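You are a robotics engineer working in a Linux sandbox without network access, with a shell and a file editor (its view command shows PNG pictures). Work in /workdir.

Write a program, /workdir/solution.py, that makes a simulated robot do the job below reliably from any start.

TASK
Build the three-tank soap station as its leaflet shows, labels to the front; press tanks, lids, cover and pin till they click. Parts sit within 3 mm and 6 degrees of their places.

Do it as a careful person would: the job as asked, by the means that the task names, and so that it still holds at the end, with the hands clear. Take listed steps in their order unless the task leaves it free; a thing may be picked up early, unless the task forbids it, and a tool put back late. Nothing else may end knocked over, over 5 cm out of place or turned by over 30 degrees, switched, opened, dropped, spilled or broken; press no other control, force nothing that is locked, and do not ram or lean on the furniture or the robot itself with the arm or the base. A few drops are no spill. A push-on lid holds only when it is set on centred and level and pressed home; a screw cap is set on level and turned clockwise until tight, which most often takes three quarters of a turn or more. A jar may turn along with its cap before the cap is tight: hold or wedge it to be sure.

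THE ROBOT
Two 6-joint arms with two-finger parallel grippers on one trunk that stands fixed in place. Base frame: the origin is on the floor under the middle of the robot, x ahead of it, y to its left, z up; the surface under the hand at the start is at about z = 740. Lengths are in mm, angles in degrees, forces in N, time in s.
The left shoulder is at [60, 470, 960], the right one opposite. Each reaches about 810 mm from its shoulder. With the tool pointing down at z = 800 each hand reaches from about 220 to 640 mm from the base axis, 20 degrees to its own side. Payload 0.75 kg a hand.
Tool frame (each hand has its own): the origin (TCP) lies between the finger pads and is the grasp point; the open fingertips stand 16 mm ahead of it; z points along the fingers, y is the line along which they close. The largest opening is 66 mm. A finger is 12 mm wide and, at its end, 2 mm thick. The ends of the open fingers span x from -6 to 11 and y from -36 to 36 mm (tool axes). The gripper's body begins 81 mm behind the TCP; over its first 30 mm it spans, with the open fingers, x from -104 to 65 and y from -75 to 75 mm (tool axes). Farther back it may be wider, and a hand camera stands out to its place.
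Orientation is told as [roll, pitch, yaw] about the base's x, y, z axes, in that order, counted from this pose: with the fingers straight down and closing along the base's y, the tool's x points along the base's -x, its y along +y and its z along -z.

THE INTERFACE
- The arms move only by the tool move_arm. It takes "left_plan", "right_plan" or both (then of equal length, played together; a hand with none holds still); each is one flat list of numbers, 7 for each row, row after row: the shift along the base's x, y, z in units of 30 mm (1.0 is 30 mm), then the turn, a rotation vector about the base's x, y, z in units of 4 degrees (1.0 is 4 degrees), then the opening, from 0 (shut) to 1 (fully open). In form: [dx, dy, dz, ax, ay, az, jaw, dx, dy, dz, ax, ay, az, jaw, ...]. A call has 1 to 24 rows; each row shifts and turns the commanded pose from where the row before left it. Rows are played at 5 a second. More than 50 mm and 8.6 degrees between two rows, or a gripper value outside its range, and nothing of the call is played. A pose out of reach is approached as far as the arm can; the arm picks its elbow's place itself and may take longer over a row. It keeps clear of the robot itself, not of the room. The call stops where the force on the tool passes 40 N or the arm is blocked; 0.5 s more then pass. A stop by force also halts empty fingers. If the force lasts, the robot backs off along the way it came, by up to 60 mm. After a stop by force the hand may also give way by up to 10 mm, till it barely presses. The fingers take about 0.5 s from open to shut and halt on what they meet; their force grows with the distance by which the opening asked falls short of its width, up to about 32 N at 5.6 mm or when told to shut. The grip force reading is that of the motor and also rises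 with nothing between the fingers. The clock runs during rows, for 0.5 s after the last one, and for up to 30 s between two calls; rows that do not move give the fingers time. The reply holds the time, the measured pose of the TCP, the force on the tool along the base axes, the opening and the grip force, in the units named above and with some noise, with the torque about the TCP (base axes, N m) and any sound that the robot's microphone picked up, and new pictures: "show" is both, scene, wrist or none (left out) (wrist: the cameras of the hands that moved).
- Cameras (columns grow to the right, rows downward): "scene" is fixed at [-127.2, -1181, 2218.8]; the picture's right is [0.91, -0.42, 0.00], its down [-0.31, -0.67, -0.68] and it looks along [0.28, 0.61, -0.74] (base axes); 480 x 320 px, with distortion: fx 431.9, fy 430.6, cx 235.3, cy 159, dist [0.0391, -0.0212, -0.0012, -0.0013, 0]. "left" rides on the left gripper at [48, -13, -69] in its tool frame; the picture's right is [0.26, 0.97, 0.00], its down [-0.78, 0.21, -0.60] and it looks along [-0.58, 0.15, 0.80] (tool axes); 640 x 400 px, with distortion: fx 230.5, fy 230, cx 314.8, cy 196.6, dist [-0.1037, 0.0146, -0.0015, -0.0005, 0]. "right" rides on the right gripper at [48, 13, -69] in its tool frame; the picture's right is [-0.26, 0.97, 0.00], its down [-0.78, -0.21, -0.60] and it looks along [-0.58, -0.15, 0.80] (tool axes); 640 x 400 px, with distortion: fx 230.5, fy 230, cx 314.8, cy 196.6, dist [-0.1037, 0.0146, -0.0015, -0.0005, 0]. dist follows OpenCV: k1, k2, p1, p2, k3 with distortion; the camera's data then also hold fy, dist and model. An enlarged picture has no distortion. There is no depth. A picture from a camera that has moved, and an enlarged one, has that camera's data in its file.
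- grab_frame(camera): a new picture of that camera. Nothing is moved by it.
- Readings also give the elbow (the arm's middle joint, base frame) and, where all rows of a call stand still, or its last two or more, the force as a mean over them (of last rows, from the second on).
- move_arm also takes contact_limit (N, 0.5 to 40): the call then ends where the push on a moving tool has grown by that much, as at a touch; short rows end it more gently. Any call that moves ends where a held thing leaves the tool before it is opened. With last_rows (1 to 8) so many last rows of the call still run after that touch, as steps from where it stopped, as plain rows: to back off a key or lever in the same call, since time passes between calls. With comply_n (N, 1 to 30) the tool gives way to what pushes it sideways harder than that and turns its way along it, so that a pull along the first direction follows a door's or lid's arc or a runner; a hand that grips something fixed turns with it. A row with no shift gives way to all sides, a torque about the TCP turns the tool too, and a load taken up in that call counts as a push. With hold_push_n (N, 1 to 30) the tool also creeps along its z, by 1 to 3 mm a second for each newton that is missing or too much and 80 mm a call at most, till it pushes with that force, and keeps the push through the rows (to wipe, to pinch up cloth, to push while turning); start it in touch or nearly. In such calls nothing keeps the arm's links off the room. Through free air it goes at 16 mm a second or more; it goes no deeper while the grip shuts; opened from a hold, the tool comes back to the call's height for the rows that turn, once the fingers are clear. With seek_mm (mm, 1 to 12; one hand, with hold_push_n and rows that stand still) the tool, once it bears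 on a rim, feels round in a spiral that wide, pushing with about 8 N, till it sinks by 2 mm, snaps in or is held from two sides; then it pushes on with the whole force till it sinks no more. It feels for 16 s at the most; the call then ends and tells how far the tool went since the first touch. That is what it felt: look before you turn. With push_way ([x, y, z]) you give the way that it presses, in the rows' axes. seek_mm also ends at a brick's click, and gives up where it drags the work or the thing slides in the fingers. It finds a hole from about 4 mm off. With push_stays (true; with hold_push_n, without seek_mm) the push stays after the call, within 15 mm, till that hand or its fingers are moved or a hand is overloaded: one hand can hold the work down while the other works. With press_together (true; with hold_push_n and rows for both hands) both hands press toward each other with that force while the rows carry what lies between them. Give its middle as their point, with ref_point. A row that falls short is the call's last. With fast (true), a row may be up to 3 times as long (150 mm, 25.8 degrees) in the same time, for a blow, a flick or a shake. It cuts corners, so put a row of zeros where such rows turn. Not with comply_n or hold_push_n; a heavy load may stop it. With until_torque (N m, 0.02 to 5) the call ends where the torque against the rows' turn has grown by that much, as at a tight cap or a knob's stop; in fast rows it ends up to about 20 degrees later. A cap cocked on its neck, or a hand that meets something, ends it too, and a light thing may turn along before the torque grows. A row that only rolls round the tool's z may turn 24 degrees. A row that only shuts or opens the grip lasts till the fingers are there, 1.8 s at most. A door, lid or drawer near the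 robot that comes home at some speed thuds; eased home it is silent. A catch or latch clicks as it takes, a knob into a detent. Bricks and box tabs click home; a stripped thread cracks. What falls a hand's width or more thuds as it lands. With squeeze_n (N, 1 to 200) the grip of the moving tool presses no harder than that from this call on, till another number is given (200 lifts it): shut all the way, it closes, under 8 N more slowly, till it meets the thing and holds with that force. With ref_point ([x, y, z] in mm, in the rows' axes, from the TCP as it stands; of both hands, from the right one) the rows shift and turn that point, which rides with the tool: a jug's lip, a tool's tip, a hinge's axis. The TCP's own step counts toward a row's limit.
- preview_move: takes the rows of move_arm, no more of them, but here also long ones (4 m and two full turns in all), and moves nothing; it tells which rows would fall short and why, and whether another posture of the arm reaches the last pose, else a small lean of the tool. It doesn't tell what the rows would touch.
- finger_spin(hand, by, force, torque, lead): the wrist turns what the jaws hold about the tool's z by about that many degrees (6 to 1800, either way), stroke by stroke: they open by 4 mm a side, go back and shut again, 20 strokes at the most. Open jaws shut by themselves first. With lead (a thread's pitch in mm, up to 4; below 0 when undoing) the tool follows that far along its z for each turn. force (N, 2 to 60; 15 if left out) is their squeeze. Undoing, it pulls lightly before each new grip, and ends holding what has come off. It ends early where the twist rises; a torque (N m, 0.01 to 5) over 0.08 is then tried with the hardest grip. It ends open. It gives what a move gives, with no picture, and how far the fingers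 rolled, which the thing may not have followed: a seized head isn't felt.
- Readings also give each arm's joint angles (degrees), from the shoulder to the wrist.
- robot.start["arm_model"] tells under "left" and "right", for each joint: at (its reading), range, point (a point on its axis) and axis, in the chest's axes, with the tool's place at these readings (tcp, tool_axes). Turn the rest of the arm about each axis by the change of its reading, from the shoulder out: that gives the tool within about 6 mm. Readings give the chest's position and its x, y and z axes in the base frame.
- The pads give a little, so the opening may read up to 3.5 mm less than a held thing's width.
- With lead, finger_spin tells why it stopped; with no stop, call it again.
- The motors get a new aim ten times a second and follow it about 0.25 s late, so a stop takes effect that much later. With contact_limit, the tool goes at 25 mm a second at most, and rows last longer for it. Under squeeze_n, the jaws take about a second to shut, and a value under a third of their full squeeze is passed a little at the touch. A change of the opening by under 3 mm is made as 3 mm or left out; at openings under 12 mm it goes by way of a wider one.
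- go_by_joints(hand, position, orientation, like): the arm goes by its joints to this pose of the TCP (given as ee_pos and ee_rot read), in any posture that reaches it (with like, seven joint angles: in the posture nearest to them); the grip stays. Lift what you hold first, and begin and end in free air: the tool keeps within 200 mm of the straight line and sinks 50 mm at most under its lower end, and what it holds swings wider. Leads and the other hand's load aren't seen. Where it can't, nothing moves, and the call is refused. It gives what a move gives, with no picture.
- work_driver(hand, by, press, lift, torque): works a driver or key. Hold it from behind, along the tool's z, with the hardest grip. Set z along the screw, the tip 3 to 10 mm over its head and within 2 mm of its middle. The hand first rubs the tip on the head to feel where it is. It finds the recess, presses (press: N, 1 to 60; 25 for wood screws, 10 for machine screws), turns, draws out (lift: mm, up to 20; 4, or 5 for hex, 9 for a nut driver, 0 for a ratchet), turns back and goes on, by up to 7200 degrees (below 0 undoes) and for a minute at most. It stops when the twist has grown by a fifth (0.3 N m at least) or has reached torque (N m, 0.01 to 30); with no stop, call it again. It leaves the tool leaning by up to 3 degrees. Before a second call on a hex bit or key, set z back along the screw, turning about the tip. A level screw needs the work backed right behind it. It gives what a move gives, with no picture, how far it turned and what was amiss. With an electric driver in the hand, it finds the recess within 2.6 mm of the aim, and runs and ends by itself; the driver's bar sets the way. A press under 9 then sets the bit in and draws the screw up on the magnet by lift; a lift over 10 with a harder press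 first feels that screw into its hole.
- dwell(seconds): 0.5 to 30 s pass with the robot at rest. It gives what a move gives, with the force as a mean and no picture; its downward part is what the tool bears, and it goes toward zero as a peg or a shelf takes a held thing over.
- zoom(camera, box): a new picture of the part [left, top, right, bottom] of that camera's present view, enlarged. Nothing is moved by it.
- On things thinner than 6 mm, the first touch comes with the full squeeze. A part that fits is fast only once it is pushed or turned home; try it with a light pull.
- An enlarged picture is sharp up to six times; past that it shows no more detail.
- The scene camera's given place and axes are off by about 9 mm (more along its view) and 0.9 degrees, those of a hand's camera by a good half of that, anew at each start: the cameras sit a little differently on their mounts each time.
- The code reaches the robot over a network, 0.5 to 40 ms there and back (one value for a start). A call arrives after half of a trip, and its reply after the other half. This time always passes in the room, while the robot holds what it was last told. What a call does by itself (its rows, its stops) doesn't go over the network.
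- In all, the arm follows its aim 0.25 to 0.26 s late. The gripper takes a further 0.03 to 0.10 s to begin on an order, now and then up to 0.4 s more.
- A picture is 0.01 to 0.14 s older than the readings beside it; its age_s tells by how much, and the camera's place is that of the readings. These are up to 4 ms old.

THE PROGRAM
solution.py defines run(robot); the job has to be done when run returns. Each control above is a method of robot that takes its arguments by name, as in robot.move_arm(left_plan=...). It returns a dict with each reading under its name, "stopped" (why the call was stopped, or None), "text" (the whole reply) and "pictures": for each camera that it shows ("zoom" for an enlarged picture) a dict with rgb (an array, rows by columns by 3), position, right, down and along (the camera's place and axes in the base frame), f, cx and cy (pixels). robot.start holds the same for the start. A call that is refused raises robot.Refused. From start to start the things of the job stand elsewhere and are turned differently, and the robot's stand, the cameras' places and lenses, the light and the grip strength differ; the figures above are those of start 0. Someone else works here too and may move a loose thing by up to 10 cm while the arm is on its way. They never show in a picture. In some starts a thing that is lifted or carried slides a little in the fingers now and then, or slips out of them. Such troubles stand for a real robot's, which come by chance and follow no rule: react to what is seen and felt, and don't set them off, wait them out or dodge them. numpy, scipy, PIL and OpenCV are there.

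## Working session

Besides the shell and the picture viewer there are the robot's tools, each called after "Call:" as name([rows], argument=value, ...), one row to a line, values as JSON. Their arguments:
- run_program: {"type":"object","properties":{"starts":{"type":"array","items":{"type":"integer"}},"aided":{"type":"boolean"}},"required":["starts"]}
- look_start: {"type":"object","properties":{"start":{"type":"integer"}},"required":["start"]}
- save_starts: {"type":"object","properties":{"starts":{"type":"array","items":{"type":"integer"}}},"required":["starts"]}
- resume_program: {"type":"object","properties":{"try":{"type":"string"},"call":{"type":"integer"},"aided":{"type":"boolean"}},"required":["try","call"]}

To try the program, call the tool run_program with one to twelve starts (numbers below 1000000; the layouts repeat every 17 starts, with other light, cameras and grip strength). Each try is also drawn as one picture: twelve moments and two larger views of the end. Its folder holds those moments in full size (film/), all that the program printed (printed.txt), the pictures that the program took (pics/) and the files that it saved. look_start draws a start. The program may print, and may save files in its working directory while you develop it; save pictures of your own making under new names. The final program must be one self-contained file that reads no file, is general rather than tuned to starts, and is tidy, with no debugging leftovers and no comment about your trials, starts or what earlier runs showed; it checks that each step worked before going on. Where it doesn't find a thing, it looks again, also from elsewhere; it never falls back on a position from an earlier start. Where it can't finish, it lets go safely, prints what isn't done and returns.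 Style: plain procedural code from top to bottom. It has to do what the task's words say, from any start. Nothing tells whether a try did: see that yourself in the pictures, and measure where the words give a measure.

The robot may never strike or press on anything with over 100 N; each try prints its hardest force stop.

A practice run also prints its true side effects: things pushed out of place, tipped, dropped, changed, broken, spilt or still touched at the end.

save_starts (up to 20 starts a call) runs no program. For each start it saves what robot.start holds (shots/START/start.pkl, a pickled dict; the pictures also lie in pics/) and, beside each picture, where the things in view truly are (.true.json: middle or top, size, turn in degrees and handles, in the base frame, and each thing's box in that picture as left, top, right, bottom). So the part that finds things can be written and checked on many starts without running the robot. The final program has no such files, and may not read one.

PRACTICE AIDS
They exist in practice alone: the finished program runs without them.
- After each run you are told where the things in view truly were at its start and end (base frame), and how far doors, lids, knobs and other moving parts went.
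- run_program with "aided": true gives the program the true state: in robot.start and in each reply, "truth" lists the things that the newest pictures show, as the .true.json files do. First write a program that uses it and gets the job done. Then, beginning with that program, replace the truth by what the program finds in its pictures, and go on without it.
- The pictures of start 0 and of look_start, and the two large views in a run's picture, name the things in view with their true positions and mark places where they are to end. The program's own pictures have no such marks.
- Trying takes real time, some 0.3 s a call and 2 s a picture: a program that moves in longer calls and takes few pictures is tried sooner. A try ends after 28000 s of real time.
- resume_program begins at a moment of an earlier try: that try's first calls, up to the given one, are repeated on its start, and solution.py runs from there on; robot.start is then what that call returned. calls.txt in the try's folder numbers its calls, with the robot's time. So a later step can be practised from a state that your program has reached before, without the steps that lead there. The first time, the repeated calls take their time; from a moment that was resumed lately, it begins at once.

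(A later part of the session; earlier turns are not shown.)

```bash
cd /workdir; cat src/70_plan.py
```

```text
# ----------------------------------------------------------------------------
# Choosing hand and grip. Where no one grip suits both the part as it lies and
# its seat, the part is put down on a free spot of the board and taken anew
# ----------------------------------------------------------------------------

BACK_OFF = pose((0, 0, -38))
GAZE = np.array([-0.49, 0, 0.87])        # from the camera to the pads, in the tool's frame
RELAY_COST = 150.0
GRAZE_COST = 200.0
FAIR_CROWDING = 8.0


def jaw_for(width, play=10):
    return min(max(width + play, 13.0), FULL_WIDTH)


def seat_of(cell, part):
    return cell.marks["stand"].T @ part.seat


def way_to_seat(kind):
    """Shifts from the seat, in the stand's axes, that a part passes on its way in."""
    if kind is PAN:
        return np.array([(-85, 0, 28), (-45, 0, 22), (-28, 0, 3), (0, 0, 1.0)])
    return np.array([(-35 if kind is PIN else -58, 0, kind.depth + 16), (0, 0, kind.depth + 8), (0, 0, 0.0)])


def way_to_rest(kind):
    return np.array([(0, 0, {PUMP.name: 42, PAN.name: 40}.get(kind.name, 28)), (0, 0, 0.0)])


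def way_from(cell, part):
    """Shifts that a part passes as it is taken up, the last first: a pan in the stand is drawn out."""
    if part.kind is PAN and gap(part.T, seat_of(cell, part))[0] < 45:
        return (way_to_seat(PAN) - EZ) @ part.T[:3, :3].T
    return way_to_rest(part.kind)


def passes(tools, way):
    """The tool's poses on the way of a part, and backed off from its end."""
    return np.stack([shifted(tools, shift) for shift in way] + [tools @ BACK_OFF])


def posture_cost(arm, tools, way):
    """How awkward the postures are for these tool poses; infinite where they are out of reach."""
    cost = np.full(tools.shape[:-2], np.inf)
    wrist = tools[..., :3, 3] - HAND * tools[..., :3, 2]
    near = (np.linalg.norm(wrist - arm.shoulder, axis=-1) < 612) & (wrist[..., 2] > TABLE_Z + 45)
    joints = joints_for(arm, passes(tools[near], way))
    room, swing = joint_room(joints).min(0), np.ptp(joints, axis=0).max(-1)
    stretch = np.sum(np.maximum([50, 34] - joints[..., [2, 4]].min(0), 0) ** 2, -1)
    cost[near] = np.where((room > 1.5) & (swing < 45), 60 / (np.maximum(room, 0) + 1) + 0.3 * stretch + 0.2 * swing, np.inf)
    return cost


def crowding(cell, arm, part, tool, width, way):
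    """The cost of the hand's nearness to other things on that way, and the jaw to use.
    It is infinite at a touch, save that the fingers may graze table or board at a high cost."""
    poses = passes(tool, way)
    poses = np.concatenate([poses, stepped(poses[:-1], step_between(poses[:-1], poses[1:]) / 2)])
    joints, obstacles, shut = joints_for(arm, poses), obstacles_of(cell, part), np.inf
    for play, extra in ((10, 0), (5, 60)):
        jaw = jaw_for(width, play)
        free = arm_clearance(arm, joints, obstacles, jaw).min()
        if free > -5 and shut == np.inf:
            shut = arm_clearance(arm, joints, obstacles, max(width - 1, 0)).min()
        free = min(free, shut)
        if free >= 0.8:
            return extra + 50 / (free + 0.5), jaw
        if free < -5:
            break
    loose = [thing for thing in obstacles if thing[0] is not ROOM and thing[0] is not BOARD]
    grazes = free > -2.3 and all(arm_clearance(arm, joints, loose, w).min() > 0.8 for w in (jaw, max(width - 1, 0)))
    return GRAZE_COST + 100 * (0.8 - free) if grazes else np.inf, jaw


def room_map(cell, part):
    """For the board in cells of 3 mm, how far the nearest other thing is."""
    free, back = np.ones((320, 140), np.uint8), inv(cell.marks["board"].T)
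    for shape, T in [(HOLDERS, cell.marks["board"].T)] + things_in_sight(cell, part, cell.marks["board"]):
        for piece in shape.solids:
            cells = apply(back @ T, piece.points)[:, :2] / 3 + [75, 160]
            cv2.fillConvexPoly(free, cv2.convexHull(np.round(cells).astype(np.int32)), 0)
    return 3 * cv2.distanceTransform(free, cv2.DIST_L2, 5)


def relay_poses(cell, part, each=7, taboo=()):
    """Roomy places on the board to put a part down, in each of its steady poses and turned every way,
    and the risk that it topples there."""
    room, board, poses = room_map(cell, part), cell.marks["board"].T, []
    grid = np.array([(x, y, 0) for x in range(-168, 120, 9) for y in range(-390, 391, 9)], float)
    for middle, radius in taboo:
        grid = grid[np.linalg.norm((apply(board, grid) - middle)[:, :2], axis=1) > radius]
    remote = 0.08 * np.abs(apply(board, grid)[:, 1]) + 0.15 * np.maximum(grid[:, 0] + 60, 0)
    for rest, risk in part.kind.steady.items():
        for T in pose(R=turn(EZ, np.arange(0, 360, 20))) @ part.kind.rests[rest]:
            points = apply(T, part.kind.points)[:, :2]
            cells = np.unique(np.round(points / 9) * 3, axis=0) + grid[:, None, :2] / 3 + [75, 160]
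            free = room[np.clip(cells[..., 1], 0, 319).astype(int), np.clip(cells[..., 0], 0, 139).astype(int)].min(1)
            borne = np.all((grid[:, :2] + 0.6 * points.min(0) - 12 > BOARD.low[:2])
                           & (grid[:, :2] + 0.6 * points.max(0) + 12 < BOARD.high[:2]), 1)
            worth = np.where(borne & (free > 8), np.minimum(free, 45) - remote, -np.inf)
            for _ in range(each):
                if np.isfinite(worth.max(initial=-np.inf)):
                    spot = grid[worth.argmax()]
                    poses.append((board @ shifted(T, spot), risk))
                    worth[np.linalg.norm(grid - spot, axis=1) < 45] = -np.inf
    return poses


def cheapest_chain(costs):
    """Stops and holds from the first stop to the second, by what each hold costs at each stop."""
    reach, came, best, chain = np.full(len(costs), np.inf), [], np.inf, None
    reach[0] = 0
    for moves in range(1, 5):
        taken = reach[:, None] + costs
        total = taken.min(0) + costs
        came.append((taken.argmin(0), total.argmin(1)))
        reach = total.min(1) + RELAY_COST
        if reach[1] < best:
            best, chain, stop = reach[1], [], 1
            for source, hold in came[::-1]:
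                chain.insert(0, (source[hold[stop]], stop, hold[stop]))
                stop = chain[0][0]
        reach[:2] = np.inf
    return chain


def cheapest_way_out(costs):
    """One hold from the first stop to any stop past the second."""
    total = costs[0] + costs[2:]
    if np.isfinite(total).any():
        stop, hold = np.unravel_index(total.argmin(), total.shape)
        return [(0, stop + 2, hold)]
    return None


def view_cost(cell, arm, tools):
    """How poorly the camera sees the stand from these tool poses."""
    stand = cell.marks["stand"]
    local = apply(inv(tools @ arm.camera), apply(stand.T, STAND.points[::25]))
    share = np.all(np.abs(local[..., :2]) < local[..., 2:] * [1.3, 0.8], -1).mean(-1)
    return 1000 * np.maximum(0.25 - share, 0)


def hold_costs(cell, part, tools, ways):
    """What it costs to hold the part at each stop, turned each way, by each hand and grip."""
    grips = part.kind.grips
    costs = np.stack([np.concatenate([posture_cost(arm, tools[stops], way) for stops, way in
                                      zip((slice(0, 1), slice(1, 2), slice(2, None)), ways)]) for arm in cell.arms], 2)
    for g, width in enumerate(grips.width):
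        points, slack = hand_points(0, jaw_for(width))
        free = (tools[2:, :, g, 2, :3] @ points.T - slack).min(-1) + tools[2:, :, g, 2, 3] - BOARD_Z
        costs[2:, :, :, g] += np.where(free > 0.8, 20 / (np.abs(free) + 0.5), np.inf)[..., None]
    for hand, arm in enumerate(cell.arms):
        costs[1, :, hand] += view_cost(cell, arm, shifted(tools[1], ways[1][0]))
    upward = 1 + tools[..., 2, :3] @ GAZE
    upward[1] *= 2.25
    costs += 20 * upward[:, :, None]
    for hand, grip, stop, penalty in part.shunned:
        costs[stop, :, hand] += penalty * np.exp(-(gap(grips.T, grip)[1] / 25) ** 2)
    return costs + grips.cost + FAIR_CROWDING


def search_moves(cell, part, relays, choose):
    """The best moves over these relay poses, each with its hand, grip and end. Crowding is checked as needed."""
    kind, grips = part.kind, part.kind.grips
    stops = np.array([part.T, seat_of(cell, part), *(T for T, _ in relays)])
    ways = [way_from(cell, part), way_to_seat(kind) @ stops[1, :3, :3].T] + [way_to_rest(kind)] * len(relays)
    tools = (stops[:, None] @ kind.turns)[:, :, None] @ grips.T
    costs, checked = hold_costs(cell, part, tools, ways), set()
    costs[2:] += np.reshape([risk / 2 for _, risk in relays], (-1, 1, 1, 1))
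    least = costs.min(1)
    while len(checked) < 3000 and (chain := choose(least.reshape(len(stops), -1))):
        moves, holds = [], []
        for start, end, hold in chain:
            hand, g = divmod(hold, len(grips.T))
            first, last = (costs[stop, :, hand, g].argmin() for stop in (start, end))
            holds += [(start, first, hand, g), (end, last, hand, g)]
            moves.append(Record(arm=cell.arms[hand], grip=grips.T[g], width=grips.width[g], final=end == 1,
                                twist=kind.turns[first], end=stops[end] @ kind.turns[last]))
        for stop, twist, hand, g in sorted(set(holds) - checked):
            checked.add((stop, twist, hand, g))
            cost, _ = crowding(cell, cell.arms[hand], part, tools[stop, twist, g], grips.width[g], ways[stop])
            allowed = cost < GRAZE_COST or (stop == 0 and len(relays) > 0)
            costs[stop, twist, hand, g] += cost - FAIR_CROWDING if allowed else np.inf
            least[stop, hand, g] = costs[stop, :, hand, g].min()
            if cost > FAIR_CROWDING + 1 + len(checked) / 15:
                break
        else:
            return moves
    return None


def plan_moves(cell, part):
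    return (search_moves(cell, part, [], cheapest_chain)
            or search_moves(cell, part, relay_poses(cell, part), cheapest_chain))


def plan_clearing(cell, part):
    """A loose part that keeps this one from being taken or seated, and a move that puts it out of the way."""
    front = shifted(seat_of(cell, part), way_to_seat(part.kind)[0])
    ends = apply(np.array([part.T, front]), part.shape.centre)
    loose = [other for other in cell.parts if other is not part and other.T is not None and not other.fitted]
    loose.sort(key=lambda other: np.linalg.norm(apply(other.T, other.shape.centre) - ends[:, None], axis=-1).min())
    rest = list(cell.parts)
    for other in loose[:7]:
        rest = [one for one in rest if one is not other]
        if moves := plan_moves(Record(**{**vars(cell), "parts": rest}), part):
            stops = [*ends, *(apply(move.end, part.shape.centre) for move in moves)]
            taboo = [(stop, part.shape.radius + other.shape.radius + 25) for stop in stops]
            if moves := search_moves(cell, other, relay_poses(cell, other, 7, taboo), cheapest_way_out):
                return other, moves[0]
            rest.append(other)
    return None


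def easiest_grip(cell, part, T):
    """The least cost at which a hand could take the part, if it lay so."""
    grips, way, best = part.kind.grips, way_to_rest(part.kind), np.inf
    for arm in cell.arms:
        costs = posture_cost(arm, T @ grips.T, way) + grips.cost + 30 * (1 + (T @ grips.T)[:, 2, 2])
        for g in np.argsort(costs)[:40]:
            if costs[g] < best:
                best = min(best, costs[g] + crowding(cell, arm, part, T @ grips.T[g], grips.width[g], way)[0])
    return best


def fingertip_poses(point):
    """Tool poses from all round that have the lower corner of the shut fingertips at a point."""
    ways = sphere_directions(160)
    R = (frames_along(-ways[ways[:, 2] > 0.55])[:, None] @ turn(EZ, np.arange(0, 360, 30))).reshape(-1, 3, 3)
    tips = np.array([(-2, 0, 16), (8.1, 0, 16)]) @ R.transpose(0, 2, 1)
    lower = 0.5 + np.clip((tips[:, 0, 2] - tips[:, 1, 2]) / 3, -0.5, 0.5)[:, None]
    return pose(point - (1 - lower) * tips[:, 0] - lower * tips[:, 1], R)


def best_hand(cell, part, tools, way):
    """The arm and the one of these tool poses that go the way most easily with shut fingers, if any does."""
    best, choice = np.inf, None
    for arm in cell.arms:
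        swing = np.abs(joints_for(arm, tools) - arm.joints).sum(1)
        costs = posture_cost(arm, tools, way) + 60 * (1 + tools[:, 2, 2]) + 0.05 * swing
        for i in np.argsort(costs)[:90]:
            if costs[i] < best:
                extra = crowding(cell, arm, part, tools[i], 0, way)[0]
                if extra < GRAZE_COST and costs[i] + extra < best:
                    best, choice = costs[i] + extra, (arm, tools[i])
    return choice


def pushing_poses(part, way):
    """Tool poses that have the shut fingers just short of a part, low down and in line with its middle."""
    middle, foot = apply(part.T, part.shape.centre), apply(part.T, part.shape.corners)[:, 2].min()
    steps, tools = np.outer(np.arange(part.shape.radius + 36, 0, -1.5), -way), []
    for tool in fingertip_poses(np.r_[middle[:2], 0.7 * foot + 0.3 * middle[2] + 2]):
        free = clearance(apply(tool, hand_points(0, 0)[0][::2]) + steps[:, None], 0.0, [(part.shape, part.T)], 5.0)
        if free[0] > 3 > free.min():
            tools.append(shifted(tool, steps[np.argmax(free < 3) - 1]))
    return np.array(tools).reshape(-1, 4, 4)


def plan_nudge(cell, part):
    """A free shift along the ground after which the part is easier to take, with a hand to push it so."""
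    now, offers = easiest_grip(cell, part, part.T), []
    points, obstacles = apply(shifted(part.T, 2 * EZ), part.kind.points), obstacles_of(cell, part)
    for length, angle in itertools.product((12, 24, 45), range(0, 360, 30)):
        shift = turn(EZ, angle) @ EX * length
        free = clearance(points + np.linspace(0 * shift, shift, 6)[:, None], 0.0, obstacles)
        x, y, _ = apply(inv(cell.marks["board"].T) @ shifted(part.T, shift), part.shape.centre)
        if x > TABLE_FRONT + 20 and abs(y) < 540 and free.min() > min(free[0], 1) - 0.5:
            offers.append((easiest_grip(cell, part, shifted(part.T, shift)) + 0.3 * length, shift))
    for cost, shift in sorted(offers, key=lambda offer: offer[0]):
        stroke = shift + 4 * unit(shift)
        way = np.array([40 * EZ, 0 * EZ, stroke])
        if cost < 0.7 * now and (choice := best_hand(cell, part, pushing_poses(part, unit(shift)), way)):
            return *choice, stroke
    return None
```

```bash
cd /workdir; cat src/80_work.py src/90_main.py
```

```text
# ----------------------------------------------------------------------------
# Taking, putting down and fitting parts
# ----------------------------------------------------------------------------

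def around(part, T, margin):
    return apply(T, part.shape.centre + (part.shape.corners - part.shape.centre) * (1 + margin / part.shape.radius))


def held_pose(arm):
    return tool_pose(arm) @ arm.in_hand


def still_holds(arm):
    return arm.held is not None and arm.width > max(arm.grip_width - 6, 0.4)


def sight_load(cell, arm, views):
    """Measures how the part sits in the hand: about as it was gripped, unless it has plainly slid.
    Tells whether it was seen there."""
    part, tool = arm.held, tool_pose(arm, views[0].joints)
    if not still_holds(arm):
        raise Trouble(f"the {part.name} has slipped out of the fingers")
    T, others = tool @ arm.gripped, things_in_sight(cell)
    spread = np.kron(np.eye(2), tool[:3, :3])
    spread[:3, 3:] = np.cross(tool[:3, :3].T, T[:3, 3] - apply(tool, PAD)).T * DEG
    refresh(views)
    doubts = [spread @ covariance(*doubt) @ spread.T for doubt in ((1.3, 0.5, 1.3, 0.8, 1.3, 0.8), (6, 1.2, 6, 3, 14, 3))]
    firm, slid = (locate(part.shape, T, doubt, views, part.colour, others, 3) for doubt in doubts)
    change = step_between(T, slid.T)
    has_slid = slid.worth > max(firm.worth, 0) + 0.06 * slid.count + 2
    if same_pose(part.kind, firm.matched, slid.matched, 2, 4):
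        has_slid |= change @ np.linalg.solve(doubts[0] + slid.cov, change) > 14
    note("load", part.name, round(firm.score, 2), firm.count, step_between(arm.gripped, inv(tool) @ firm.T), round(slid.score, 2), step_between(arm.gripped, inv(tool) @ slid.T), "SLID" * int(has_slid))
    fit = slid if has_slid else firm
    if fit.worth < 0.06 * fit.count or fit.count < 30:
        return False
    arm.in_hand = inv(tool) @ fit.T
    note_truth(cell, part, held_pose(arm))
    if has_slid:
        arm.gripped = arm.in_hand
    return True


def take(cell, part, move):
    """Comes up to a part, looks at it once more, grips it and lifts it."""
    arm, known = move.arm, [other for other in cell.parts if other.T is not None]
    part.T = part.T @ move.twist
    _, opening = crowding(cell, arm, part, part.T @ move.grip, move.width, way_from(cell, part))
    travel(cell, arm, joints_for(arm, part.T @ move.grip @ BACK_OFF), opening)
    wide = photograph(cell, arm)
    sight_marks(cell, arm, [wide])
    drop_the_vanished(cell, wide)
    if any(other.T is None for other in known):
        raise Trouble("something has been moved")
    fit = locate(part.shape, part.T, about_middle(part.kind, part.T, 2.5, 2.5, 2, 1, 1, 2.5),
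                 close_up(cell, arm, around(part, part.T, 12)) or [wide], part.colour, things_in_sight(cell, part), 3)
    note("take", part.name, round(fit.score, 2), fit.count, step_between(part.T, fit.T))
    part.sure = False
    if fit.worth < 0.05 * fit.count + 1:
        lose(part)
        raise Trouble(f"the {part.name} does not lie as it did")
    part.T, tool, way = fit.T, fit.T @ move.grip, way_from(cell, part)
    note_truth(cell, part, part.T)
    arm.way_back = [tool @ BACK_OFF]
    move_tool(cell, arm, tool @ pose((0, 0, -16)))
    settle(cell, arm, tool @ pose((0, 0, -16)), 1.5)
    move_tool(cell, arm, tool, 5.0)
    settle(cell, arm, tool, 1.0, 3)
    note("at grip", step_between(tool, tool_pose(arm)))
    set_jaw(cell, arm, 0.0)
    note("width", arm.width, move.width)
    if not max(move.width - 4.5, 0.4) < arm.width < move.width + 2:
        raise Trouble(f"the fingers missed the {part.name}")
    slip = step_between(inv(move.grip), inv(tool_pose(arm)) @ part.T)
    arm.held, arm.grip_width = part, move.width
    arm.in_hand = arm.gripped = stepped(inv(move.grip), slip * [1, 0, 1, 0, 0, 0])
    out, upright = unit(way[-2]), part.kind is PUMP and tilt_of(part.T) < 30
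    if not slide(cell, arm, shifted(tool_pose(arm), (28 if upright else 7) * out), out):
        release(cell, arm)
        raise Trouble(f"the {part.name} sticks")
    arm.way_back = [shifted(tool, shift) for shift in way[-2::-1]]
    draw_back(cell, arm)
    if not sight_load(cell, arm, close_up(cell, arm, around(part, held_pose(arm), 10))):
        raise Trouble(f"the {part.name} is not seen in the hand")


def draw_back(cell, arm):
    """Takes the hand out to free air by the way that was noted as it went in."""
    while arm.way_back:
        move_tool(cell, arm, arm.way_back[0], 6.0)
        del arm.way_back[0]


def release(cell, arm):
    """Opens the fingers a little and draws the hand back."""
    arm.held.T, arm.held = held_pose(arm), None
    arm.way_back = [tool_pose(arm) @ pose((0, 0, -10)), tool_pose(arm) @ BACK_OFF]
    set_jaw(cell, arm, jaw_for(arm.grip_width - 3))
    draw_back(cell, arm)


def suits(cell, arm, tool, way):
    """Whether the hand can bring its load along a way to a pose, now that it is known how it sits."""
    joints = joints_for(arm, passes(tool, way))
    free = min(arm_clearance(arm, joints, obstacles_of(cell), jaw).min() for jaw in (arm.width, jaw_for(arm.grip_width - 3)))
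    return joint_room(joints).min() > -1 and np.ptp(joints, axis=0).max() < 60 and free > -1.5


def put_down(cell, arm, T):
    part, above = arm.held, shifted(T, way_to_rest(arm.held.kind)[0])
    travel(cell, arm, joints_for(arm, above @ inv(arm.in_hand)))
    views = [photograph(cell, arm)]
    sight_marks(cell, arm, views)
    seen = sight_load(cell, arm, views)
    tool, arm.way_back = T @ inv(arm.in_hand), [above @ inv(arm.in_hand)]
    if not suits(cell, arm, tool, way_to_rest(part.kind)):
        arm.way_back = []
        raise Trouble(f"the {part.name} has slid too far to be put down there")
    move_tool(cell, arm, shifted(tool, 6 * EZ))
    settle(cell, arm, shifted(tool, 6 * EZ), 1.5)
    push(cell, arm, shifted(tool, -1.5 * EZ), -EZ, 1.0)
    note("put", step_between(T, held_pose(arm)))
    relax(cell, arm)
    release(cell, arm)
    part.T, part.sure, part.shunned = T, seen, [entry for entry in part.shunned if entry[2] == 1]


def set_aside(cell, arm):
    """Puts the held part on a free spot: flat if the present grip allows that, else aslant."""
    part, way = arm.held, way_to_rest(arm.held.kind)
    flat = np.reshape([T @ part.kind.turns for T, risk in relay_poses(cell, part, 3) if risk <= 100], (-1, 4, 4))
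    along = (flat @ inv(arm.in_hand))[:, :3, 2]
    for slant in (0, 15, 30, 50, 90):
        angles = np.minimum(np.arccos(np.clip(-along[:, 2], -1, 1)) / DEG, slant)
        spots = pose(flat[:, :3, 3], turn(unit(np.cross(along, -EZ)), angles) @ flat[:, :3, :3])
        spots = shifted(spots, np.outer(BOARD_Z - apply(spots, part.shape.corners)[..., 2].min(1), EZ))
        tools = spots @ inv(arm.in_hand)
        costs = posture_cost(arm, tools, way) + 60 * (1 + tools[:, 2, 2])
        for i in np.argsort(costs)[:80]:
            if costs[i] < np.inf and crowding(cell, arm, part, tools[i], arm.grip_width, way)[0] < 30:
                put_down(cell, arm, spots[i])
                part.sure = False
                return
    raise Trouble(f"there is no place to put the {part.name}")


def outline_station(cell):
    """Adds the parts that are firmly in place to the edges by which the stand is sighted."""
    firm = [moved_parts(part.kind.solids, part.seat[:3, 3]) for part in cell.parts
            if part.done and part.kind not in (PAN, PLATE)]
    cell.marks["stand"].outline = make_shape(sum(firm, stand_parts()), 3)


def sight_stand(cell, arm, views, least=0.28):
    return sight_mark(cell, "stand", views, blockers_for(cell, arm, cell.marks["stand"]), least)


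def stand_in_view(cell, arm, view):
    stand = cell.marks["stand"]
    return len(visible_edges(stand.outline, stand.T, view, blockers_for(cell, arm, stand)).index) > 120


def aim_at_seat(cell, arm, seat, stand_known):
    """The tool's pose that seats the held part, from pictures of it and of the stand.
    A stand whose place is known may be hidden."""
    part, wide = arm.held, photograph(cell, arm)
    near = np.vstack([around(part, held_pose(arm), 15), around(part, cell.marks["stand"].T @ seat, 15)])
    views = [wide] + close_up(cell, arm, near)
    stand = sight_stand(cell, arm, views, 0.22 if stand_known else 0.28)
    if stand is None and (not stand_known or stand_in_view(cell, arm, wide)):
        raise Trouble("the stand is not seen where it was")
    if not sight_load(cell, arm, views) and not stand_known:
        raise Trouble(f"the {part.name} is not seen in the hand")
    return (cell.marks["stand"].T if stand is None else stand) @ seat @ inv(arm.in_hand)


def push(cell, arm, tool, way, force):
    """Drives the tool toward a pose with that much force on top. Gives how far it stays short.
    A hard push ends with a row that takes the allowance for friction off again."""
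    path = line_path(arm, tool, 4.0)
    drive(cell, arm, np.vstack([path, path[-1:]]) if force > 12 else path, torque_for(arm, way * force))
    miss = step_between(tool_pose(arm), tool)
    note("push", force, miss, cell.reply[arm.hand + "_contact_force"], arm.width)
    return miss[:3] @ way


def slide(cell, arm, tool, way):
    """Works the tool along a way to a pose, in short pushes that get harder where it sticks.
    Tells whether it got there."""
    forces = [1.0, 3.0, 6.0, 10.0]
    while (left := step_between(tool_pose(arm), tool)[:3] @ way) > 3 and forces:
        stride = min(left, 8)
        if push(cell, arm, shifted(tool, (stride - left) * way), way, forces[0]) > stride - 2.5:
            del forces[0]
    return left <= 3


def feel_in(cell, arm, tool, depth):
    """Lowers the part till it has entered its hole, trying round the aim where it sits on the rim."""
    back, across = cell.marks["stand"].T[:3, :2].T
    for x, y in ((0, 0), (0, 0), (0.9, 0), (-0.9, 0), (0, 1.2), (0, -1.2), (1.8, 0.6), (-1.8, -0.6), (2.7, -0.6), (-2.7, 0.6)):
        aim = shifted(tool, x * back + y * across)
        above = shifted(aim, (depth + 3) * EZ)
        move_tool(cell, arm, above, 4.0)
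        settle(cell, arm, above, 0.8, 3)
        note("above", step_between(above, tool_pose(arm)))
        entered = shifted(aim, max(depth - 8, 0) * EZ)
        if any(push(cell, arm, entered, -EZ, force) < 3 + (depth > 8) for force in (1.5, 4.0)):
            return aim
    raise Trouble(f"the {arm.held.name} does not find its hole")


def press_home(cell, arm, tool, full):
    """Presses down harder and harder: in full, or till a snap is heard."""
    try:
        for force in (5, 10, 15, 20, 24, 27, 30):
            push(cell, arm, shifted(tool, EZ * max(tool_pose(arm)[2, 3] - tool[2, 3] - 2, 0)), -EZ, force)
            if force_on(cell, arm) > 32 or (not full and force > 12 and "snap" in cell.heard):
                break
    except Trouble as trouble:
        print(trouble)
    drive(cell, arm, [arm.joints], torque_for(arm, -3 * EZ))


def insert(cell, arm, seat, stand_known=False):
    """Carries the held part to the stand and works it into its seat (a pose in the stand's frame)."""
    part, kind = arm.held, arm.held.kind
    way = way_to_seat(kind) @ cell.marks["stand"].T[:3, :3].T
    tool = cell.marks["stand"].T @ seat @ inv(arm.in_hand)
    if not suits(cell, arm, tool, way):
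        raise Trouble(f"this grip does not bring the {part.name} to its seat")
    travel(cell, arm, joints_for(arm, shifted(tool, way[0])))
    tool, before = aim_at_seat(cell, arm, seat, stand_known), arm.in_hand
    if not suits(cell, arm, tool, way):
        raise Trouble(f"the {part.name} has slid too far to be fitted")
    settle(cell, arm, shifted(tool, way[0]), 4.0, 2)
    arm.way_back = [shifted(tool, way[1]), shifted(tool, way[0])]
    move_tool(cell, arm, shifted(tool, way[1]))
    tool, cell.heard = aim_at_seat(cell, arm, seat, True), ""
    if not same_pose(kind, before, arm.in_hand, 5, 6):
        raise Trouble(f"the {part.name} has been knocked")
    if kind is PAN:
        back = cell.marks["stand"].T[:3, 0]
        for shift in (-28 * back + 3 * EZ, -12 * back + 1.5 * EZ):
            move_tool(cell, arm, shifted(tool, shift), 5.0)
            settle(cell, arm, shifted(tool, shift), 0.8)
        push(cell, arm, shifted(tool, -0.3 * EZ), back, 0.0)
    else:
        tool = feel_in(cell, arm, tool, kind.depth)
        if kind.press is None:
            slide(cell, arm, tool, -EZ)
        push(cell, arm, tool, -EZ, 2.0)
    if kind.press is None:
        relax(cell, arm)
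    else:
        press_home(cell, arm, tool, False)
        if "snap" not in cell.heard:
            press_home(cell, arm, tool, False)
    part.fitted, part.clicked = True, "snap" in cell.heard
    doubt_mark(cell, "stand", 1.0, 0.4)
    release(cell, arm)


def bring_fingertips(cell, arm, tool, height):
    """Takes the shut fingers to that height over a tool pose, and learns there how the arm errs."""
    travel(cell, arm, joints_for(arm, shifted(tool, height * EZ)), jaw_for(20))
    sight_marks(cell, arm, [photograph(cell, arm)])
    set_jaw(cell, arm, 0.0)


def press_on(cell, part, point):
    """Presses a point of a fitted part home with the tips of the shut fingers."""
    choice = best_hand(cell, None, fingertip_poses(apply(part.T, point) + 7 * EZ), np.array([23 * EZ, 0 * EZ]))
    if choice is None:
        raise Trouble(f"no hand can press on the {part.name}")
    arm, on_part = choice[0], inv(part.T) @ choice[1]
    bring_fingertips(cell, arm, choice[1], 21)
    above = part.T @ on_part
    arm.way_back = [shifted(above, 5 * EZ), shifted(above, 23 * EZ)]
    move_tool(cell, arm, above)
    settle(cell, arm, above, 1.2)
    cell.heard = ""
    push(cell, arm, shifted(above, -7 * EZ), -EZ, 1.0)
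    press_home(cell, arm, shifted(above, -11 * EZ), part.kind is not PIN)
    part.clicked |= "snap" in cell.heard
    doubt_mark(cell, "stand", 0.7, 0.3)
    draw_back(cell, arm)


def nudge(cell, part, arm, tool, stroke):
    """Pushes a loose part along with the shut fingers. It has to be looked for afterwards."""
    on_part = inv(part.T) @ tool
    bring_fingertips(cell, arm, tool, 40)
    tool = part.T @ on_part
    arm.way_back = [shifted(tool, 40 * EZ)]
    move_tool(cell, arm, shifted(tool, 12 * EZ))
    settle(cell, arm, shifted(tool, 12 * EZ), 1.5)
    move_tool(cell, arm, tool, 5.0)
    settle(cell, arm, tool, 1.5, 2)
    part.T = shifted(part.T, stroke)
    lose(part)
    arm.way_back = [shifted(tool, stroke - 6 * unit(stroke) + rise * EZ) for rise in (2, 45)]
    move_tool(cell, arm, shifted(tool, stroke), 3.0)
    note("nudged", step_between(shifted(tool, stroke), tool_pose(arm)), cell.reply[arm.hand + "_contact_force"])
    draw_back(cell, arm)


def make_room(cell, part):
    """Helps where no grip will do: puts aside what is in the way, or pushes the part to where it can be taken."""
    part.sure = False
    if clearing := plan_clearing(cell, part):
        other, move = clearing
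        note("clear", other.name, other.sure, move.end[:3, 3])
        if other.sure:
            take(cell, other, move)
            put_down(cell, move.arm, move.end)
        else:
            inspect(cell, other)
            make_room(cell, part)
    elif nudging := plan_nudge(cell, part):
        note("nudge", part.name, nudging[0].hand, nudging[2], 180 - tilt_of(nudging[1]))
        nudge(cell, part, *nudging)
    else:
        raise Trouble(f"no grip takes the {part.name} to its seat")


def seen_in_stand(cell, part, toward):
    """The pose of a fitted part in the stand's frame, seen from one side; none where it is not seen."""
    stand, target = cell.marks["stand"], apply(seat_of(cell, part), part.shape.centre)
    for arm in sorted(cell.arms, key=lambda arm: -np.abs(arm.joints - arm.parked).max()):
        side = stand.T[:3, :3] @ np.multiply(toward, (1, arm.side, 1))
        if look_from(cell, arm, target, side, 170 + 0.5 * part.shape.radius, [stand, *cell.parts]):
            break
    else:
        return None
    views = [photograph(cell, arm)] + close_up(cell, arm, around(part, seat_of(cell, part), 38))
    seen = sight_stand(cell, arm, views)
    if seen is None:
        find_stand(cell)
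        return None
    left = inv(stand.T) @ part.T
    fit = max((locate(part.shape, seen @ T, about_middle(part.kind, seen @ T, 1.5, 1.5, 2.5, 2, 2, 2), views, part.colour,
                      things_in_sight(cell, part), 2) for T in (left, nearest_seat(part, left))), key=lambda fit: fit.worth)
    miss = apply(seen @ part.seat, part.shape.centre) - apply(fit.T, part.shape.centre)
    sight, blur = unit(target - views[0].T[:3, 3]), 70 / part.shape.radius
    T = shifted(fit.T, sight * np.clip(sight @ miss, min(-blur, miss[2] / sight[2]), blur))
    note("seat", part.name, round(fit.score, 2), fit.count, round(fit.worth), step_between(nearest_seat(part, inv(seen) @ fit.T), inv(seen) @ fit.T), step_between(fit.T, T)[:3])
    note_truth(cell, part, cell.marks["stand"].T @ inv(seen) @ T)
    return inv(seen) @ T if fit.worth > 0.06 * fit.count + 2 else None


def nearest_seat(part, T):
    seats = part.seat @ part.kind.turns
    return seats[gap(seats, T)[1].argmin()]


def seat_miss(cell, part):
    """How far the part's middle is from its place (in the stand's axes) and how far it is turned."""
    miss = np.full(3, np.inf), np.inf
    for toward in ((-1, 0.3, 0.75), (-1, -0.2, 0.45), (-0.7, 0.6, 0.9)):
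        if (T := seen_in_stand(cell, part, toward)) is not None:
            seat, part.T = nearest_seat(part, T), cell.marks["stand"].T @ T
            miss = apply(T, part.shape.centre) - apply(seat, part.shape.centre), gap(seat, T)[1]
            if sits_home(*miss):
                part.T = cell.marks["stand"].T @ seat
                break
    return miss


def sits_home(shift, angle):
    return np.linalg.norm(shift) < 2.4 and angle < 5.5


def secure(cell, part):
    """Checks a part in its seat, presses it again if need be, and gives it up for taking anew if that fails."""
    kind = part.kind
    if part.clicked and kind in (LID, COVER):
        press_on(cell, part, kind.press[0])
    for again in range(4):
        shift, angle = seat_miss(cell, part)
        if sits_home(shift, angle) and (part.clicked or not kind.press):
            break
        entered = np.linalg.norm(shift[:2]) < 4 and shift[2] < kind.depth - 1 and angle < 8
        if again == 3 or not kind.press or not entered:
            break
        press_on(cell, part, kind.press[(again + 1) % len(kind.press)])
    if not sits_home(shift, angle) and not (part.clicked and shift[2] < 3):
        part.fitted = part.sure = part.clicked = part.done = False
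        raise Trouble(f"the {part.name} does not sit in its place")
    part.done = True
    outline_station(cell)


def fit_part(cell, part):
    """Takes a part from where it lies to its seat."""
    while not part.fitted:
        if not part.sure:
            inspect(cell, part)
        moves = plan_moves(cell, part)
        if moves is None:
            part.failures += 1
            if part.failures < 2 and sum(other.kind is part.kind and not other.done for other in cell.parts) > 1:
                return
            make_room(cell, part)
            return
        move = moves[0]
        note("plan", part.name, [(m.arm.hand, m.width, round(tilt_of(m.end @ m.grip)), round(tilt_of(m.end))) for m in moves])
        hand, seat = int(move.arm is cell.arms[1]), inv(cell.marks["stand"].T) @ move.end
        penalty = 25 + 25 * part.failures
        part.shunned.append((hand, move.grip, 0, penalty))
        take(cell, part, move)
        if not move.final:
            put_down(cell, move.arm, move.end)
            continue
        part.shunned = [entry for entry in part.shunned if entry[2] == 1] + [(hand, move.grip, 1, penalty)]
        try:
            insert(cell, move.arm, seat)
        except Trouble as trouble:
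            if not still_holds(move.arm):
                raise
            print(trouble)
            draw_back(cell, move.arm)
            find_stand(cell)
            insert(cell, move.arm, seat, True)
    secure(cell, part)


def recover(cell):
    """Brings the hands out to free air, empty."""
    for arm in cell.arms:
        if arm.held is not None and not still_holds(arm):
            part, part.T, arm.held = arm.held, held_pose(arm), None
            if np.linalg.norm((part.T - seat_of(cell, part))[:2, 3]) < 12:
                part.fitted = True
            else:
                lose(part)
        if arm.held is None and arm.way_back and arm.opening == 0 and arm.width > 1:
            set_jaw(cell, arm, jaw_for(arm.width))
        draw_back(cell, arm)
        if arm.held is not None:
            set_aside(cell, arm)


def do_step(cell, parts):
    """Fits the parts of one step of the leaflet, in whatever order works."""
    troubled = False
    while todo := [part for part in parts if not part.done]:
        part = min(todo, key=lambda part: (part.failures, part.T is None))
        if part.failures > 11:
            raise Trouble(f"the {part.name} could not be fitted")
        try:
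            if troubled:
                recover(cell)
            troubled = False
            checkpoint(cell, part.name)
            if part.T is None or any(other.T is None and other.last is not None for other in cell.parts):
                find_missing(cell)
            if part.T is None:
                part.failures += 3
                raise Trouble(f"the {part.name} is not found")
            fit_part(cell, part)
        except (Trouble, cell.robot.Refused) as trouble:
            print(trouble)
            note("TROUBLE", trouble)
            part.failures, troubled = part.failures + 1, True


def check_loose_fits(cell):
    """Looks once more at the parts that only lie or hang in the stand, and fits again what has shifted."""
    for part in cell.parts:
        if part.kind in (PAN, PLATE):
            part.done = False
            do_step(cell, [part])


def leave(cell):
    """Puts down whatever is held and parks both arms."""
    for _ in range(4):
        try:
            recover(cell)
            for arm in cell.arms:
                travel(cell, arm, arm.parked, FULL_WIDTH)
            return
        except (Trouble, cell.robot.Refused) as trouble:
            print(trouble)


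def run(robot):
    cell = wake(robot)
    try:
        find_kit(cell)
        find_missing(cell)
        for kind in (PAN, PUMP, PLATE, TANK, LID, COVER, PIN):
            do_step(cell, [part for part in cell.parts if part.kind is kind])
        check_loose_fits(cell)
    except (Trouble, robot.Refused) as trouble:
        print(trouble)
    leave(cell)
    left_over = [part.name for part in cell.parts if not part.done]
    print("Not fitted: " + ", ".join(left_over) if left_over else "The soap station is built.")
```

```bash
cd /workdir; cat dev/lg.sh dev/f.sh dev/dbg.py dev/t_work.py dev/build.py dev/t_plan.py; cat dev/lib.py; ls runs/026_start24 | head -80; ls runs
```

```text
#!/bin/bash
# usage: lg.sh run from to
grep -v "   drive\|   lag\| board \| stand \(left\|right\)" /workdir/runs/$1/log.txt | awk -v a=${2:-39} -v b=${3:-99999} '$1>a && $1<=b' | sed 's/np.float64//g; s/  */ /g; s/\[ /[/g' | cut -c1-${4:-170}
#!/bin/bash
# usage: f.sh run from to [exclude]
awk -v a=$2 -v b=$3 '$1>=a && $1<=b' /workdir/runs/$1/log.txt | grep -v "   drive\|   lag\| board ${4:+\|$4}" | sed 's/np.float64//g; s/  */ /g; s/\[ /[/g; s/-0\. /0 /g; s/0\. /0 /g' | cut -c1-${W:-135}
LOG=open('log.txt','w'); CALLS=[0]
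def note(*a): print(CALLS[0],*[np.round(x,2) if isinstance(x,(float,list)) and not (isinstance(x,list) and (not x or isinstance(x[0],(str,tuple)))) else x for x in a],file=LOG,flush=True)
def pack(views): return [Record(jpg=cv2.imencode('.png',v.rgb)[1],K=v.K,hand=v.arm.hand,joints=v.joints,size=v.size,width=v.arm.width) for v in views]
class Counted:
    def __init__(s,r): s.r=r; s.start=r.start; s.Refused=r.Refused
    def __getattr__(s,n):
        def f(**k):
            CALLS[0]+=1; r=getattr(s.r,n)(**k)
            if n in('zoom','grab_frame'): TRUTH[0]=r.get('truth')
            return r
        return f
def checkpoint(cell,tag):
    st=dict(calls=CALLS[0],arms=[{k:v for k,v in vars(a).items() if k!='held'} for a in cell.arms],marks={k:m.T for k,m in cell.marks.items()},cov=cell.cov,parts=[{k:v for k,v in vars(p).items() if k not in('kind','shape')} for p in cell.parts])
    pickle.dump(st,open('ck_%04d.pkl'%CALLS[0],'wb')); note('CHECKPOINT',tag)
def restore(robot,path):
    st=pickle.load(open(path,'rb')); CALLS[0]=st['calls']
    cell=Record(robot=robot,arms=[Record(**{'held':None,'way_back':[],**a}) for a in st['arms']],marks={k:Record(shape=STAND if k=='stand' else BOARD,outline=STAND if k=='stand' else BOARD,T=T) for k,T in st['marks'].items()},cov=st['cov'],parts=make_parts(),heard='')
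    for p,d in zip(cell.parts,st['parts']): vars(p).update(d)
    for p in cell.parts:
        if p.fitted and 'done' not in st['parts'][0]: p.done=True; p.T=cell.marks['stand'].T@nearest_seat(p,inv(cell.marks['stand'].T)@p.T)
    for p,q in zip(cell.parts,make_parts()): p.seat=q.seat
    outline_station(cell)
    return cell
TRUTH=[None]
def note_truth(cell,part,T):
    th=TRUTH[0]
    if not th: return
    c=apply(T,part.shape.centre); name='pump unit' if part.kind is PUMP else part.name
    m=[t for t in th if t['name']==name]
    if not m: return
    t=min(m,key=lambda t:np.linalg.norm(c-t['centre']))
    s=[t for t in th if t['name']=='tank stand']
    if s: TRUTH.append(np.array(s[0]['centre'])-[0,0,100])
    off=cell.marks['stand'].T[:3,3]-TRUTH[-1] if len(TRUTH)>1 else 0
    yaw=np.arctan2(T[1,1],T[0,1])/DEG-180
    note('  truth',part.name,c-t['centre']-off,'tilt',round(tilt_of(T),1),t['tilt'],'yaw',round((yaw-t['yaw']+90)%180-90,1),'off',off)
import traceback,time
_run,_wake=run,wake
def run(robot):
    global wake,find_kit
    robot=Counted(robot); box=[]
    if RESUME:
        wake=lambda r:box.append(restore(r,RESUME)) or box[0]; find_kit=lambda cell:None
    else: wake=lambda r:box.append(_wake(r)) or box[0]
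    try: _run(robot)
    except Exception as e:
        print('END',e); note(traceback.format_exc())
    checkpoint(box[0],'end'); print('calls',CALLS[0],'cpu',round(time.process_time()),'t',box[0].reply['time_s'])
import glob,sys
src=''.join(open(f).read() for f in sorted(glob.glob('/workdir/src/*.py')))
if len(sys.argv)>1: src+='\n\nimport pickle\nRESUME=None;LAST=99\nnp.set_printoptions(precision=1,suppress=True,linewidth=170)\n'+'\n'.join(f if '=' in f else open(f).read() for f in sys.argv[1:])
open('/workdir/solution.py','w').write(src); compile(src,'s','exec'); print(len(src.splitlines()),'lines')
exec(open('/workdir/dev/lib.py').read())
def d(m):
    T=m.end@m.grip; return '%s%d/%d'%(m.arm.hand[0].upper(),m.width,np.arccos(np.clip(-T[2,2],-1,1))/DEG+.5)
for s in map(int,sys.argv[1:]):
    cell=fake_cell(s); out=[]; t0=time.time()
    for kind in (PAN,PUMP,PLATE,TANK,LID,COVER,PIN):
      while todo:=[p for p in cell.parts if p.kind is kind and not p.done and p.T is not None]:
        p=min(todo,key=lambda p:p.failures)
        t=time.time(); m=plan_moves(cell,p)
        if m is None:
            p.failures+=1
            if p.failures==1: continue
            c=plan_clearing(cell,p)
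            if c and p.failures<6: c[0].T=c[1].end; out.append('[clear %s %s]'%(c[0].name,d(c[1]))); continue
            n=plan_nudge(cell,p)
            if n and p.failures<6: p.T=shifted(p.T,n[2]-4*unit(n[2])); out.append('[nudge %s %s tilt %d %.0fs]'%(n[0].hand,n[2].round(),180-tilt_of(n[1]),time.time()-t)); continue
        out.append(p.name.split()[-1]+p.name[0]*(kind in(TANK,LID,PLATE))+('*' if tilt_of(p.T)>45 else '')+':'+('NONE' if m is None else '>'.join(map(d,m)))+('(%.0fs)'%(time.time()-t) if time.time()-t>12 else ''))
        p.T=seat_of(cell,p); p.done=p.fitted=True
    print(s,' '.join(out),'%.0fs'%(time.time()-t0),flush=True)
import glob,pickle,sys,os,json,time
for _f in sorted(glob.glob('/workdir/src/*.py')): exec(compile(open(_f).read(),_f,'exec'),globals())
sys.path.insert(0,'/workdir/dev')
from mont import mont
np.set_printoptions(precision=2,suppress=True,linewidth=170)
def load(f): return pickle.load(open(f,'rb'))
def draw(view,items,scale=1,others=(),gamma=1):
    im=cv2.resize(view.rgb[:,:,::-1],None,fx=scale,fy=scale,interpolation=cv2.INTER_CUBIC).copy()
    if gamma!=1: im=(255*(im/255.)**gamma).astype(np.uint8)
    for shape,T in items:
        e=visible_edges(shape,T,view,others)
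        for p,o in zip(e.pixels,e.outer):
            cv2.circle(im,tuple(np.round(((p+.5)*scale-.5)*16).astype(int)),16,(255,0,255) if o else (255,255,0),-1,cv2.LINE_AA,4)
    return im
def fit_model(fn,P,free,obs,spacing=2,reaches=(12,8,5,4,3),colour=None,prior=None,verbose=True):
    """obs: list of dict(T=pose, views=[...], others=[], prior=6x6, colour); refines P[free] and the poses."""
    P=dict(P); P0=dict(P)
    for o in obs: o.setdefault('T0',o['T'])
    for reach in reaches:
        shape=make_shape(fn(Record(**P)),spacing)
        D=[]
        for k in free:
            Q=dict(P); Q[k]+=.01
            c=(np.vstack([p.points for p in fn(Record(**Q))])-shape.corners)/.01
            s=shape.source; D.append(c[s[:,0].astype(int)]*(1-s[:,2:])+c[s[:,1].astype(int)]*s[:,2:])
        D=np.array(D).reshape(len(free),len(shape.points),3); dp=np.zeros(len(free)); n=len(free)
        sets=[]
        for i,o in enumerate(obs):
            for v in o['views']:
                off=getattr(v,'off',np.eye(4))
                e=visible_edges(shape,o['T']@off,v,o.get('others',()))
                if len(e.index)>3:
                    e.offsets,e.merits=edge_candidates(e,reach+1,o.get('colour',colour)); sets.append((i,e,off))
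        for sigma in np.array([.6,.45,.3,.25,.25])*reach:
            N=n+6*len(obs); H=np.zeros((N,N)); g=np.zeros(N); tot=np.zeros((len(obs),2))
            for i,e,off in sets:
                T=obs[i]['T']; w=apply(T@off,e.points+np.einsum('k,kni->ni',dp,D[:,e.index]))
                miss,wt=match_edges(e,w,sigma); Jp=pixel_slopes(e,w,T[:3,3])
                J=np.c_[np.einsum('kni,ni->nk',D[:,e.index],Jp[:,:3]@(T@off)[:3,:3]),Jp]; ix=np.r_[np.arange(n),n+6*i+np.arange(6)]
                H[np.ix_(ix,ix)]+=J.T@(J*wt[:,None]); g[ix]+=J.T@(wt*miss); tot[i]+=wt.sum(),len(wt)
            for i,o in enumerate(obs):
                pr=o.get('prior',information(10,10,10,5,5,5)); ix=n+6*i+np.arange(6)
                H[np.ix_(ix,ix)]+=pr; g[ix]+=pr@step_between(o['T'],o['T0'])
            H[np.arange(n),np.arange(n)]+=.5; g[:n]+=.5*(np.array([P0[k]-P[k] for k in free])-dp)
            x=np.linalg.solve(H,g); dp+=x[:n]
            for i,o in enumerate(obs): o['T']=stepped(o['T'],x[n+6*i:][:6])
        for k,d in zip(free,dp): P[k]+=d
    sd=np.sqrt(np.diag(np.linalg.inv(H)))
    if verbose: print(', '.join('%s=%.2f%s'%(k,P[k],'?' if s>.3 else '') for k,s in zip(free,sd))); print('scores',tot[:,0]/np.maximum(tot[:,1],1))
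    return P,make_shape(fn(Record(**P)),spacing)
def note(*a): print(*a)
def note_truth(*a): pass
def unpack(run):
    arms,marks,S,truths,data=load(run+'/data.pkl'); A={a.hand:a for a in arms}; out=[]
    for name,t,vs in data:
        out.append((name,t,[Record(rgb=cv2.imdecode(v.jpg,1),K=v.K,size=v.size,arm=A[v.hand],joints=v.joints,cast=getattr(A[v.hand],'cast',{'left':(.05,-.1),'right':(.01,-.13)}[v.hand]),T=camera_pose(A[v.hand],v.joints),cache={}) for v in vs]))
    return marks,S,truths,out
def truths_of(s):
    th={}
    for c in ['scene','left','right']:
        for t in json.load(open(f'/workdir/shots/{s}/pics/000_{c}.true.json'))['things']: th[(t['name'],tuple(t['centre']))]=t
    return list(th.values())
def truth_pose(kind,t):
    r=min(kind.rests,key=lambda r:abs(tilt_of(r)-t['tilt'])) if t['tilt']>45 else np.eye(4)
    R=turn(EZ,t['yaw']+90)@r[:3,:3]
    T=pose(np.array(t['centre'])-R@kind.shape.centre,R); low=apply(T,kind.shape.corners)[:,2].min()
    return shifted(T,[0,0,(t['foot_top_z'][0] if t['tilt']<45 or kind is PLATE else 750 if t['centre'][2]>752 else 740)-low])
def fake_cell(s):
    st=load(f'/workdir/shots/{s}/start.pkl'); th=truths_of(s); S=pose(np.array([t for t in th if t['name']=='tank stand'][0]['centre'])-[0,0,100])
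    cell=Record(arms=[make_arm(st,h) for h in('left','right')],marks=dict(stand=Record(shape=STAND,T=S),board=Record(shape=BOARD,T=S)),parts=make_parts())
    for a in cell.arms: a.joints=a.parked
    for p in cell.parts:
        c=[t for t in th if t['name']==('pump unit' if p.kind is PUMP else p.name)]
        if c: th.remove(c[0]); p.T=truth_pose(p.kind,c[0])
    return cell
def unpack_views(A,vs):
    return [Record(rgb=cv2.imdecode(v.jpg,1),K=v.K,size=v.size,arm=A[v.hand],joints=v.joints,cast=A[v.hand].cast,fingers=finger_blockers(inv(stepped(A[v.hand].camera,A[v.hand].error[12:])),v.width),T=camera_pose(A[v.hand],v.joints),cache={}) for v in vs]
def survey_cell(run):
    arms,marks,cov,vs=load(run+'/data.pkl')
    cell=Record(arms=arms,marks={k:Record(shape=STAND if k=='stand' else BOARD,outline=STAND if k=='stand' else BOARD,T=T) for k,T in marks.items()},cov=cov,parts=make_parts())
    return cell,unpack_views({a.hand:a for a in arms},vs)
def ck_cell(path):
    st=load(path)
    cell=Record(arms=[Record(**{'held':None,**a}) for a in st['arms']],marks={k:Record(shape=STAND if k=='stand' else BOARD,outline=STAND if k=='stand' else BOARD,T=T) for k,T in st['marks'].items()},cov=st['cov'],parts=make_parts(),heard='')
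    for p,d in zip(cell.parts,st['parts']): vars(p).update(d)
    return cell
def pic_view(cell,f,hand=None,width=None):
    j=json.load(open(f[:-4]+'.json')); j['rgb']=cv2.imread(f)[:,:,::-1].copy()
    best=None
    for a in cell.arms:
        if hand and a.hand!=hand: continue
        T=shifted(camera_of(j)@inv(a.camera),-a.shoulder); a.joints=backward(T)
        if width is not None: a.width=width
        return arm_view(a,j)
def ck_views(ck):
    """the pictures taken from the posture in which a checkpoint was made"""
    cell=ck_cell(ck); out=[]
    for a in cell.arms:
        q=a.joints.copy(); C=pose(a.shoulder)@forward(q)[0]@a.camera
        for f in sorted(glob.glob(os.path.dirname(ck)+'/pics/*.json')):
            j=json.load(open(f))
            if 'position' in j and np.linalg.norm(np.array(j['position'])-C[:3,3])<1.0 and np.abs(a.joints-a.parked).max()>10: out.append(pic_view(cell,f[:-5]+'.png',a.hand))
    return cell,out
def pic_of(run,call):
    fs=[f for f in sorted(glob.glob(run+'/pics/*.png'),key=lambda f:int(os.path.basename(f).split('_')[0])) if not os.path.basename(f).startswith('000')]
    pc=[int(l.split()[0]) for l in open(run+'/calls.txt') if l.split()[-1] in('zoom','grab_frame')]
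    return dict(zip(pc[-len(fs):],fs))[call]
def show(run,calls,cols=3,w=640,h=400,gamma=.7):
    ims=[]
    for c in calls:
        im=(255*(cv2.imread(pic_of(run,c))/255.)**gamma).astype(np.uint8); cv2.putText(im,str(c),(5,25),0,.8,(0,0,255),2); ims.append(im)
    mont(ims,'/workdir/dev/m.png',cols,w,h)
calls.txt
ck_0051.pkl
ck_0130.pkl
ck_0183.pkl
ck_0233.pkl
ck_0282.pkl
ck_0331.pkl
ck_0397.pkl
ck_0464.pkl
ck_0580.pkl
ck_0624.pkl
ck_0715.pkl
ck_0760.pkl
ck_0829.pkl
ck_0900.pkl
ck_0974.pkl
ck_0985.pkl
ck_0996.pkl
ck_1101.pkl
ck_1199.pkl
ck_1300.pkl
film
film.png
log.txt
pics
printed.txt
solution.py
002_start1
003_start1
004_start1
005_start1
006_start2
007_start11
008_start7
009_start1
009_start11
009_start8
010_start1
011_start1
012_start11
012_start3
013_start3
014_start1
014_start3
014_start4
014_start9
015_start0
015_start8
016_start0
017_start0
018_start0
019_start0
020_start1
020_start16
020_start3
020_start4
021_start1
021_start16
021_start3
021_start4
022_start0
023_start0
024_start1
024_start16
024_start3
024_start4
024_start6
025_start16
025_start3
025_start4
025_start6
026_start17
026_start19
026_start22
026_start24
026_start25
026_start26
```

```bash
cd /workdir; grep -n "inspect\|tank" runs/026_start24/printed.txt | grep -v "lag\|drive" | head -90
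```

```text
2:the gel tank does not sit in its place
```

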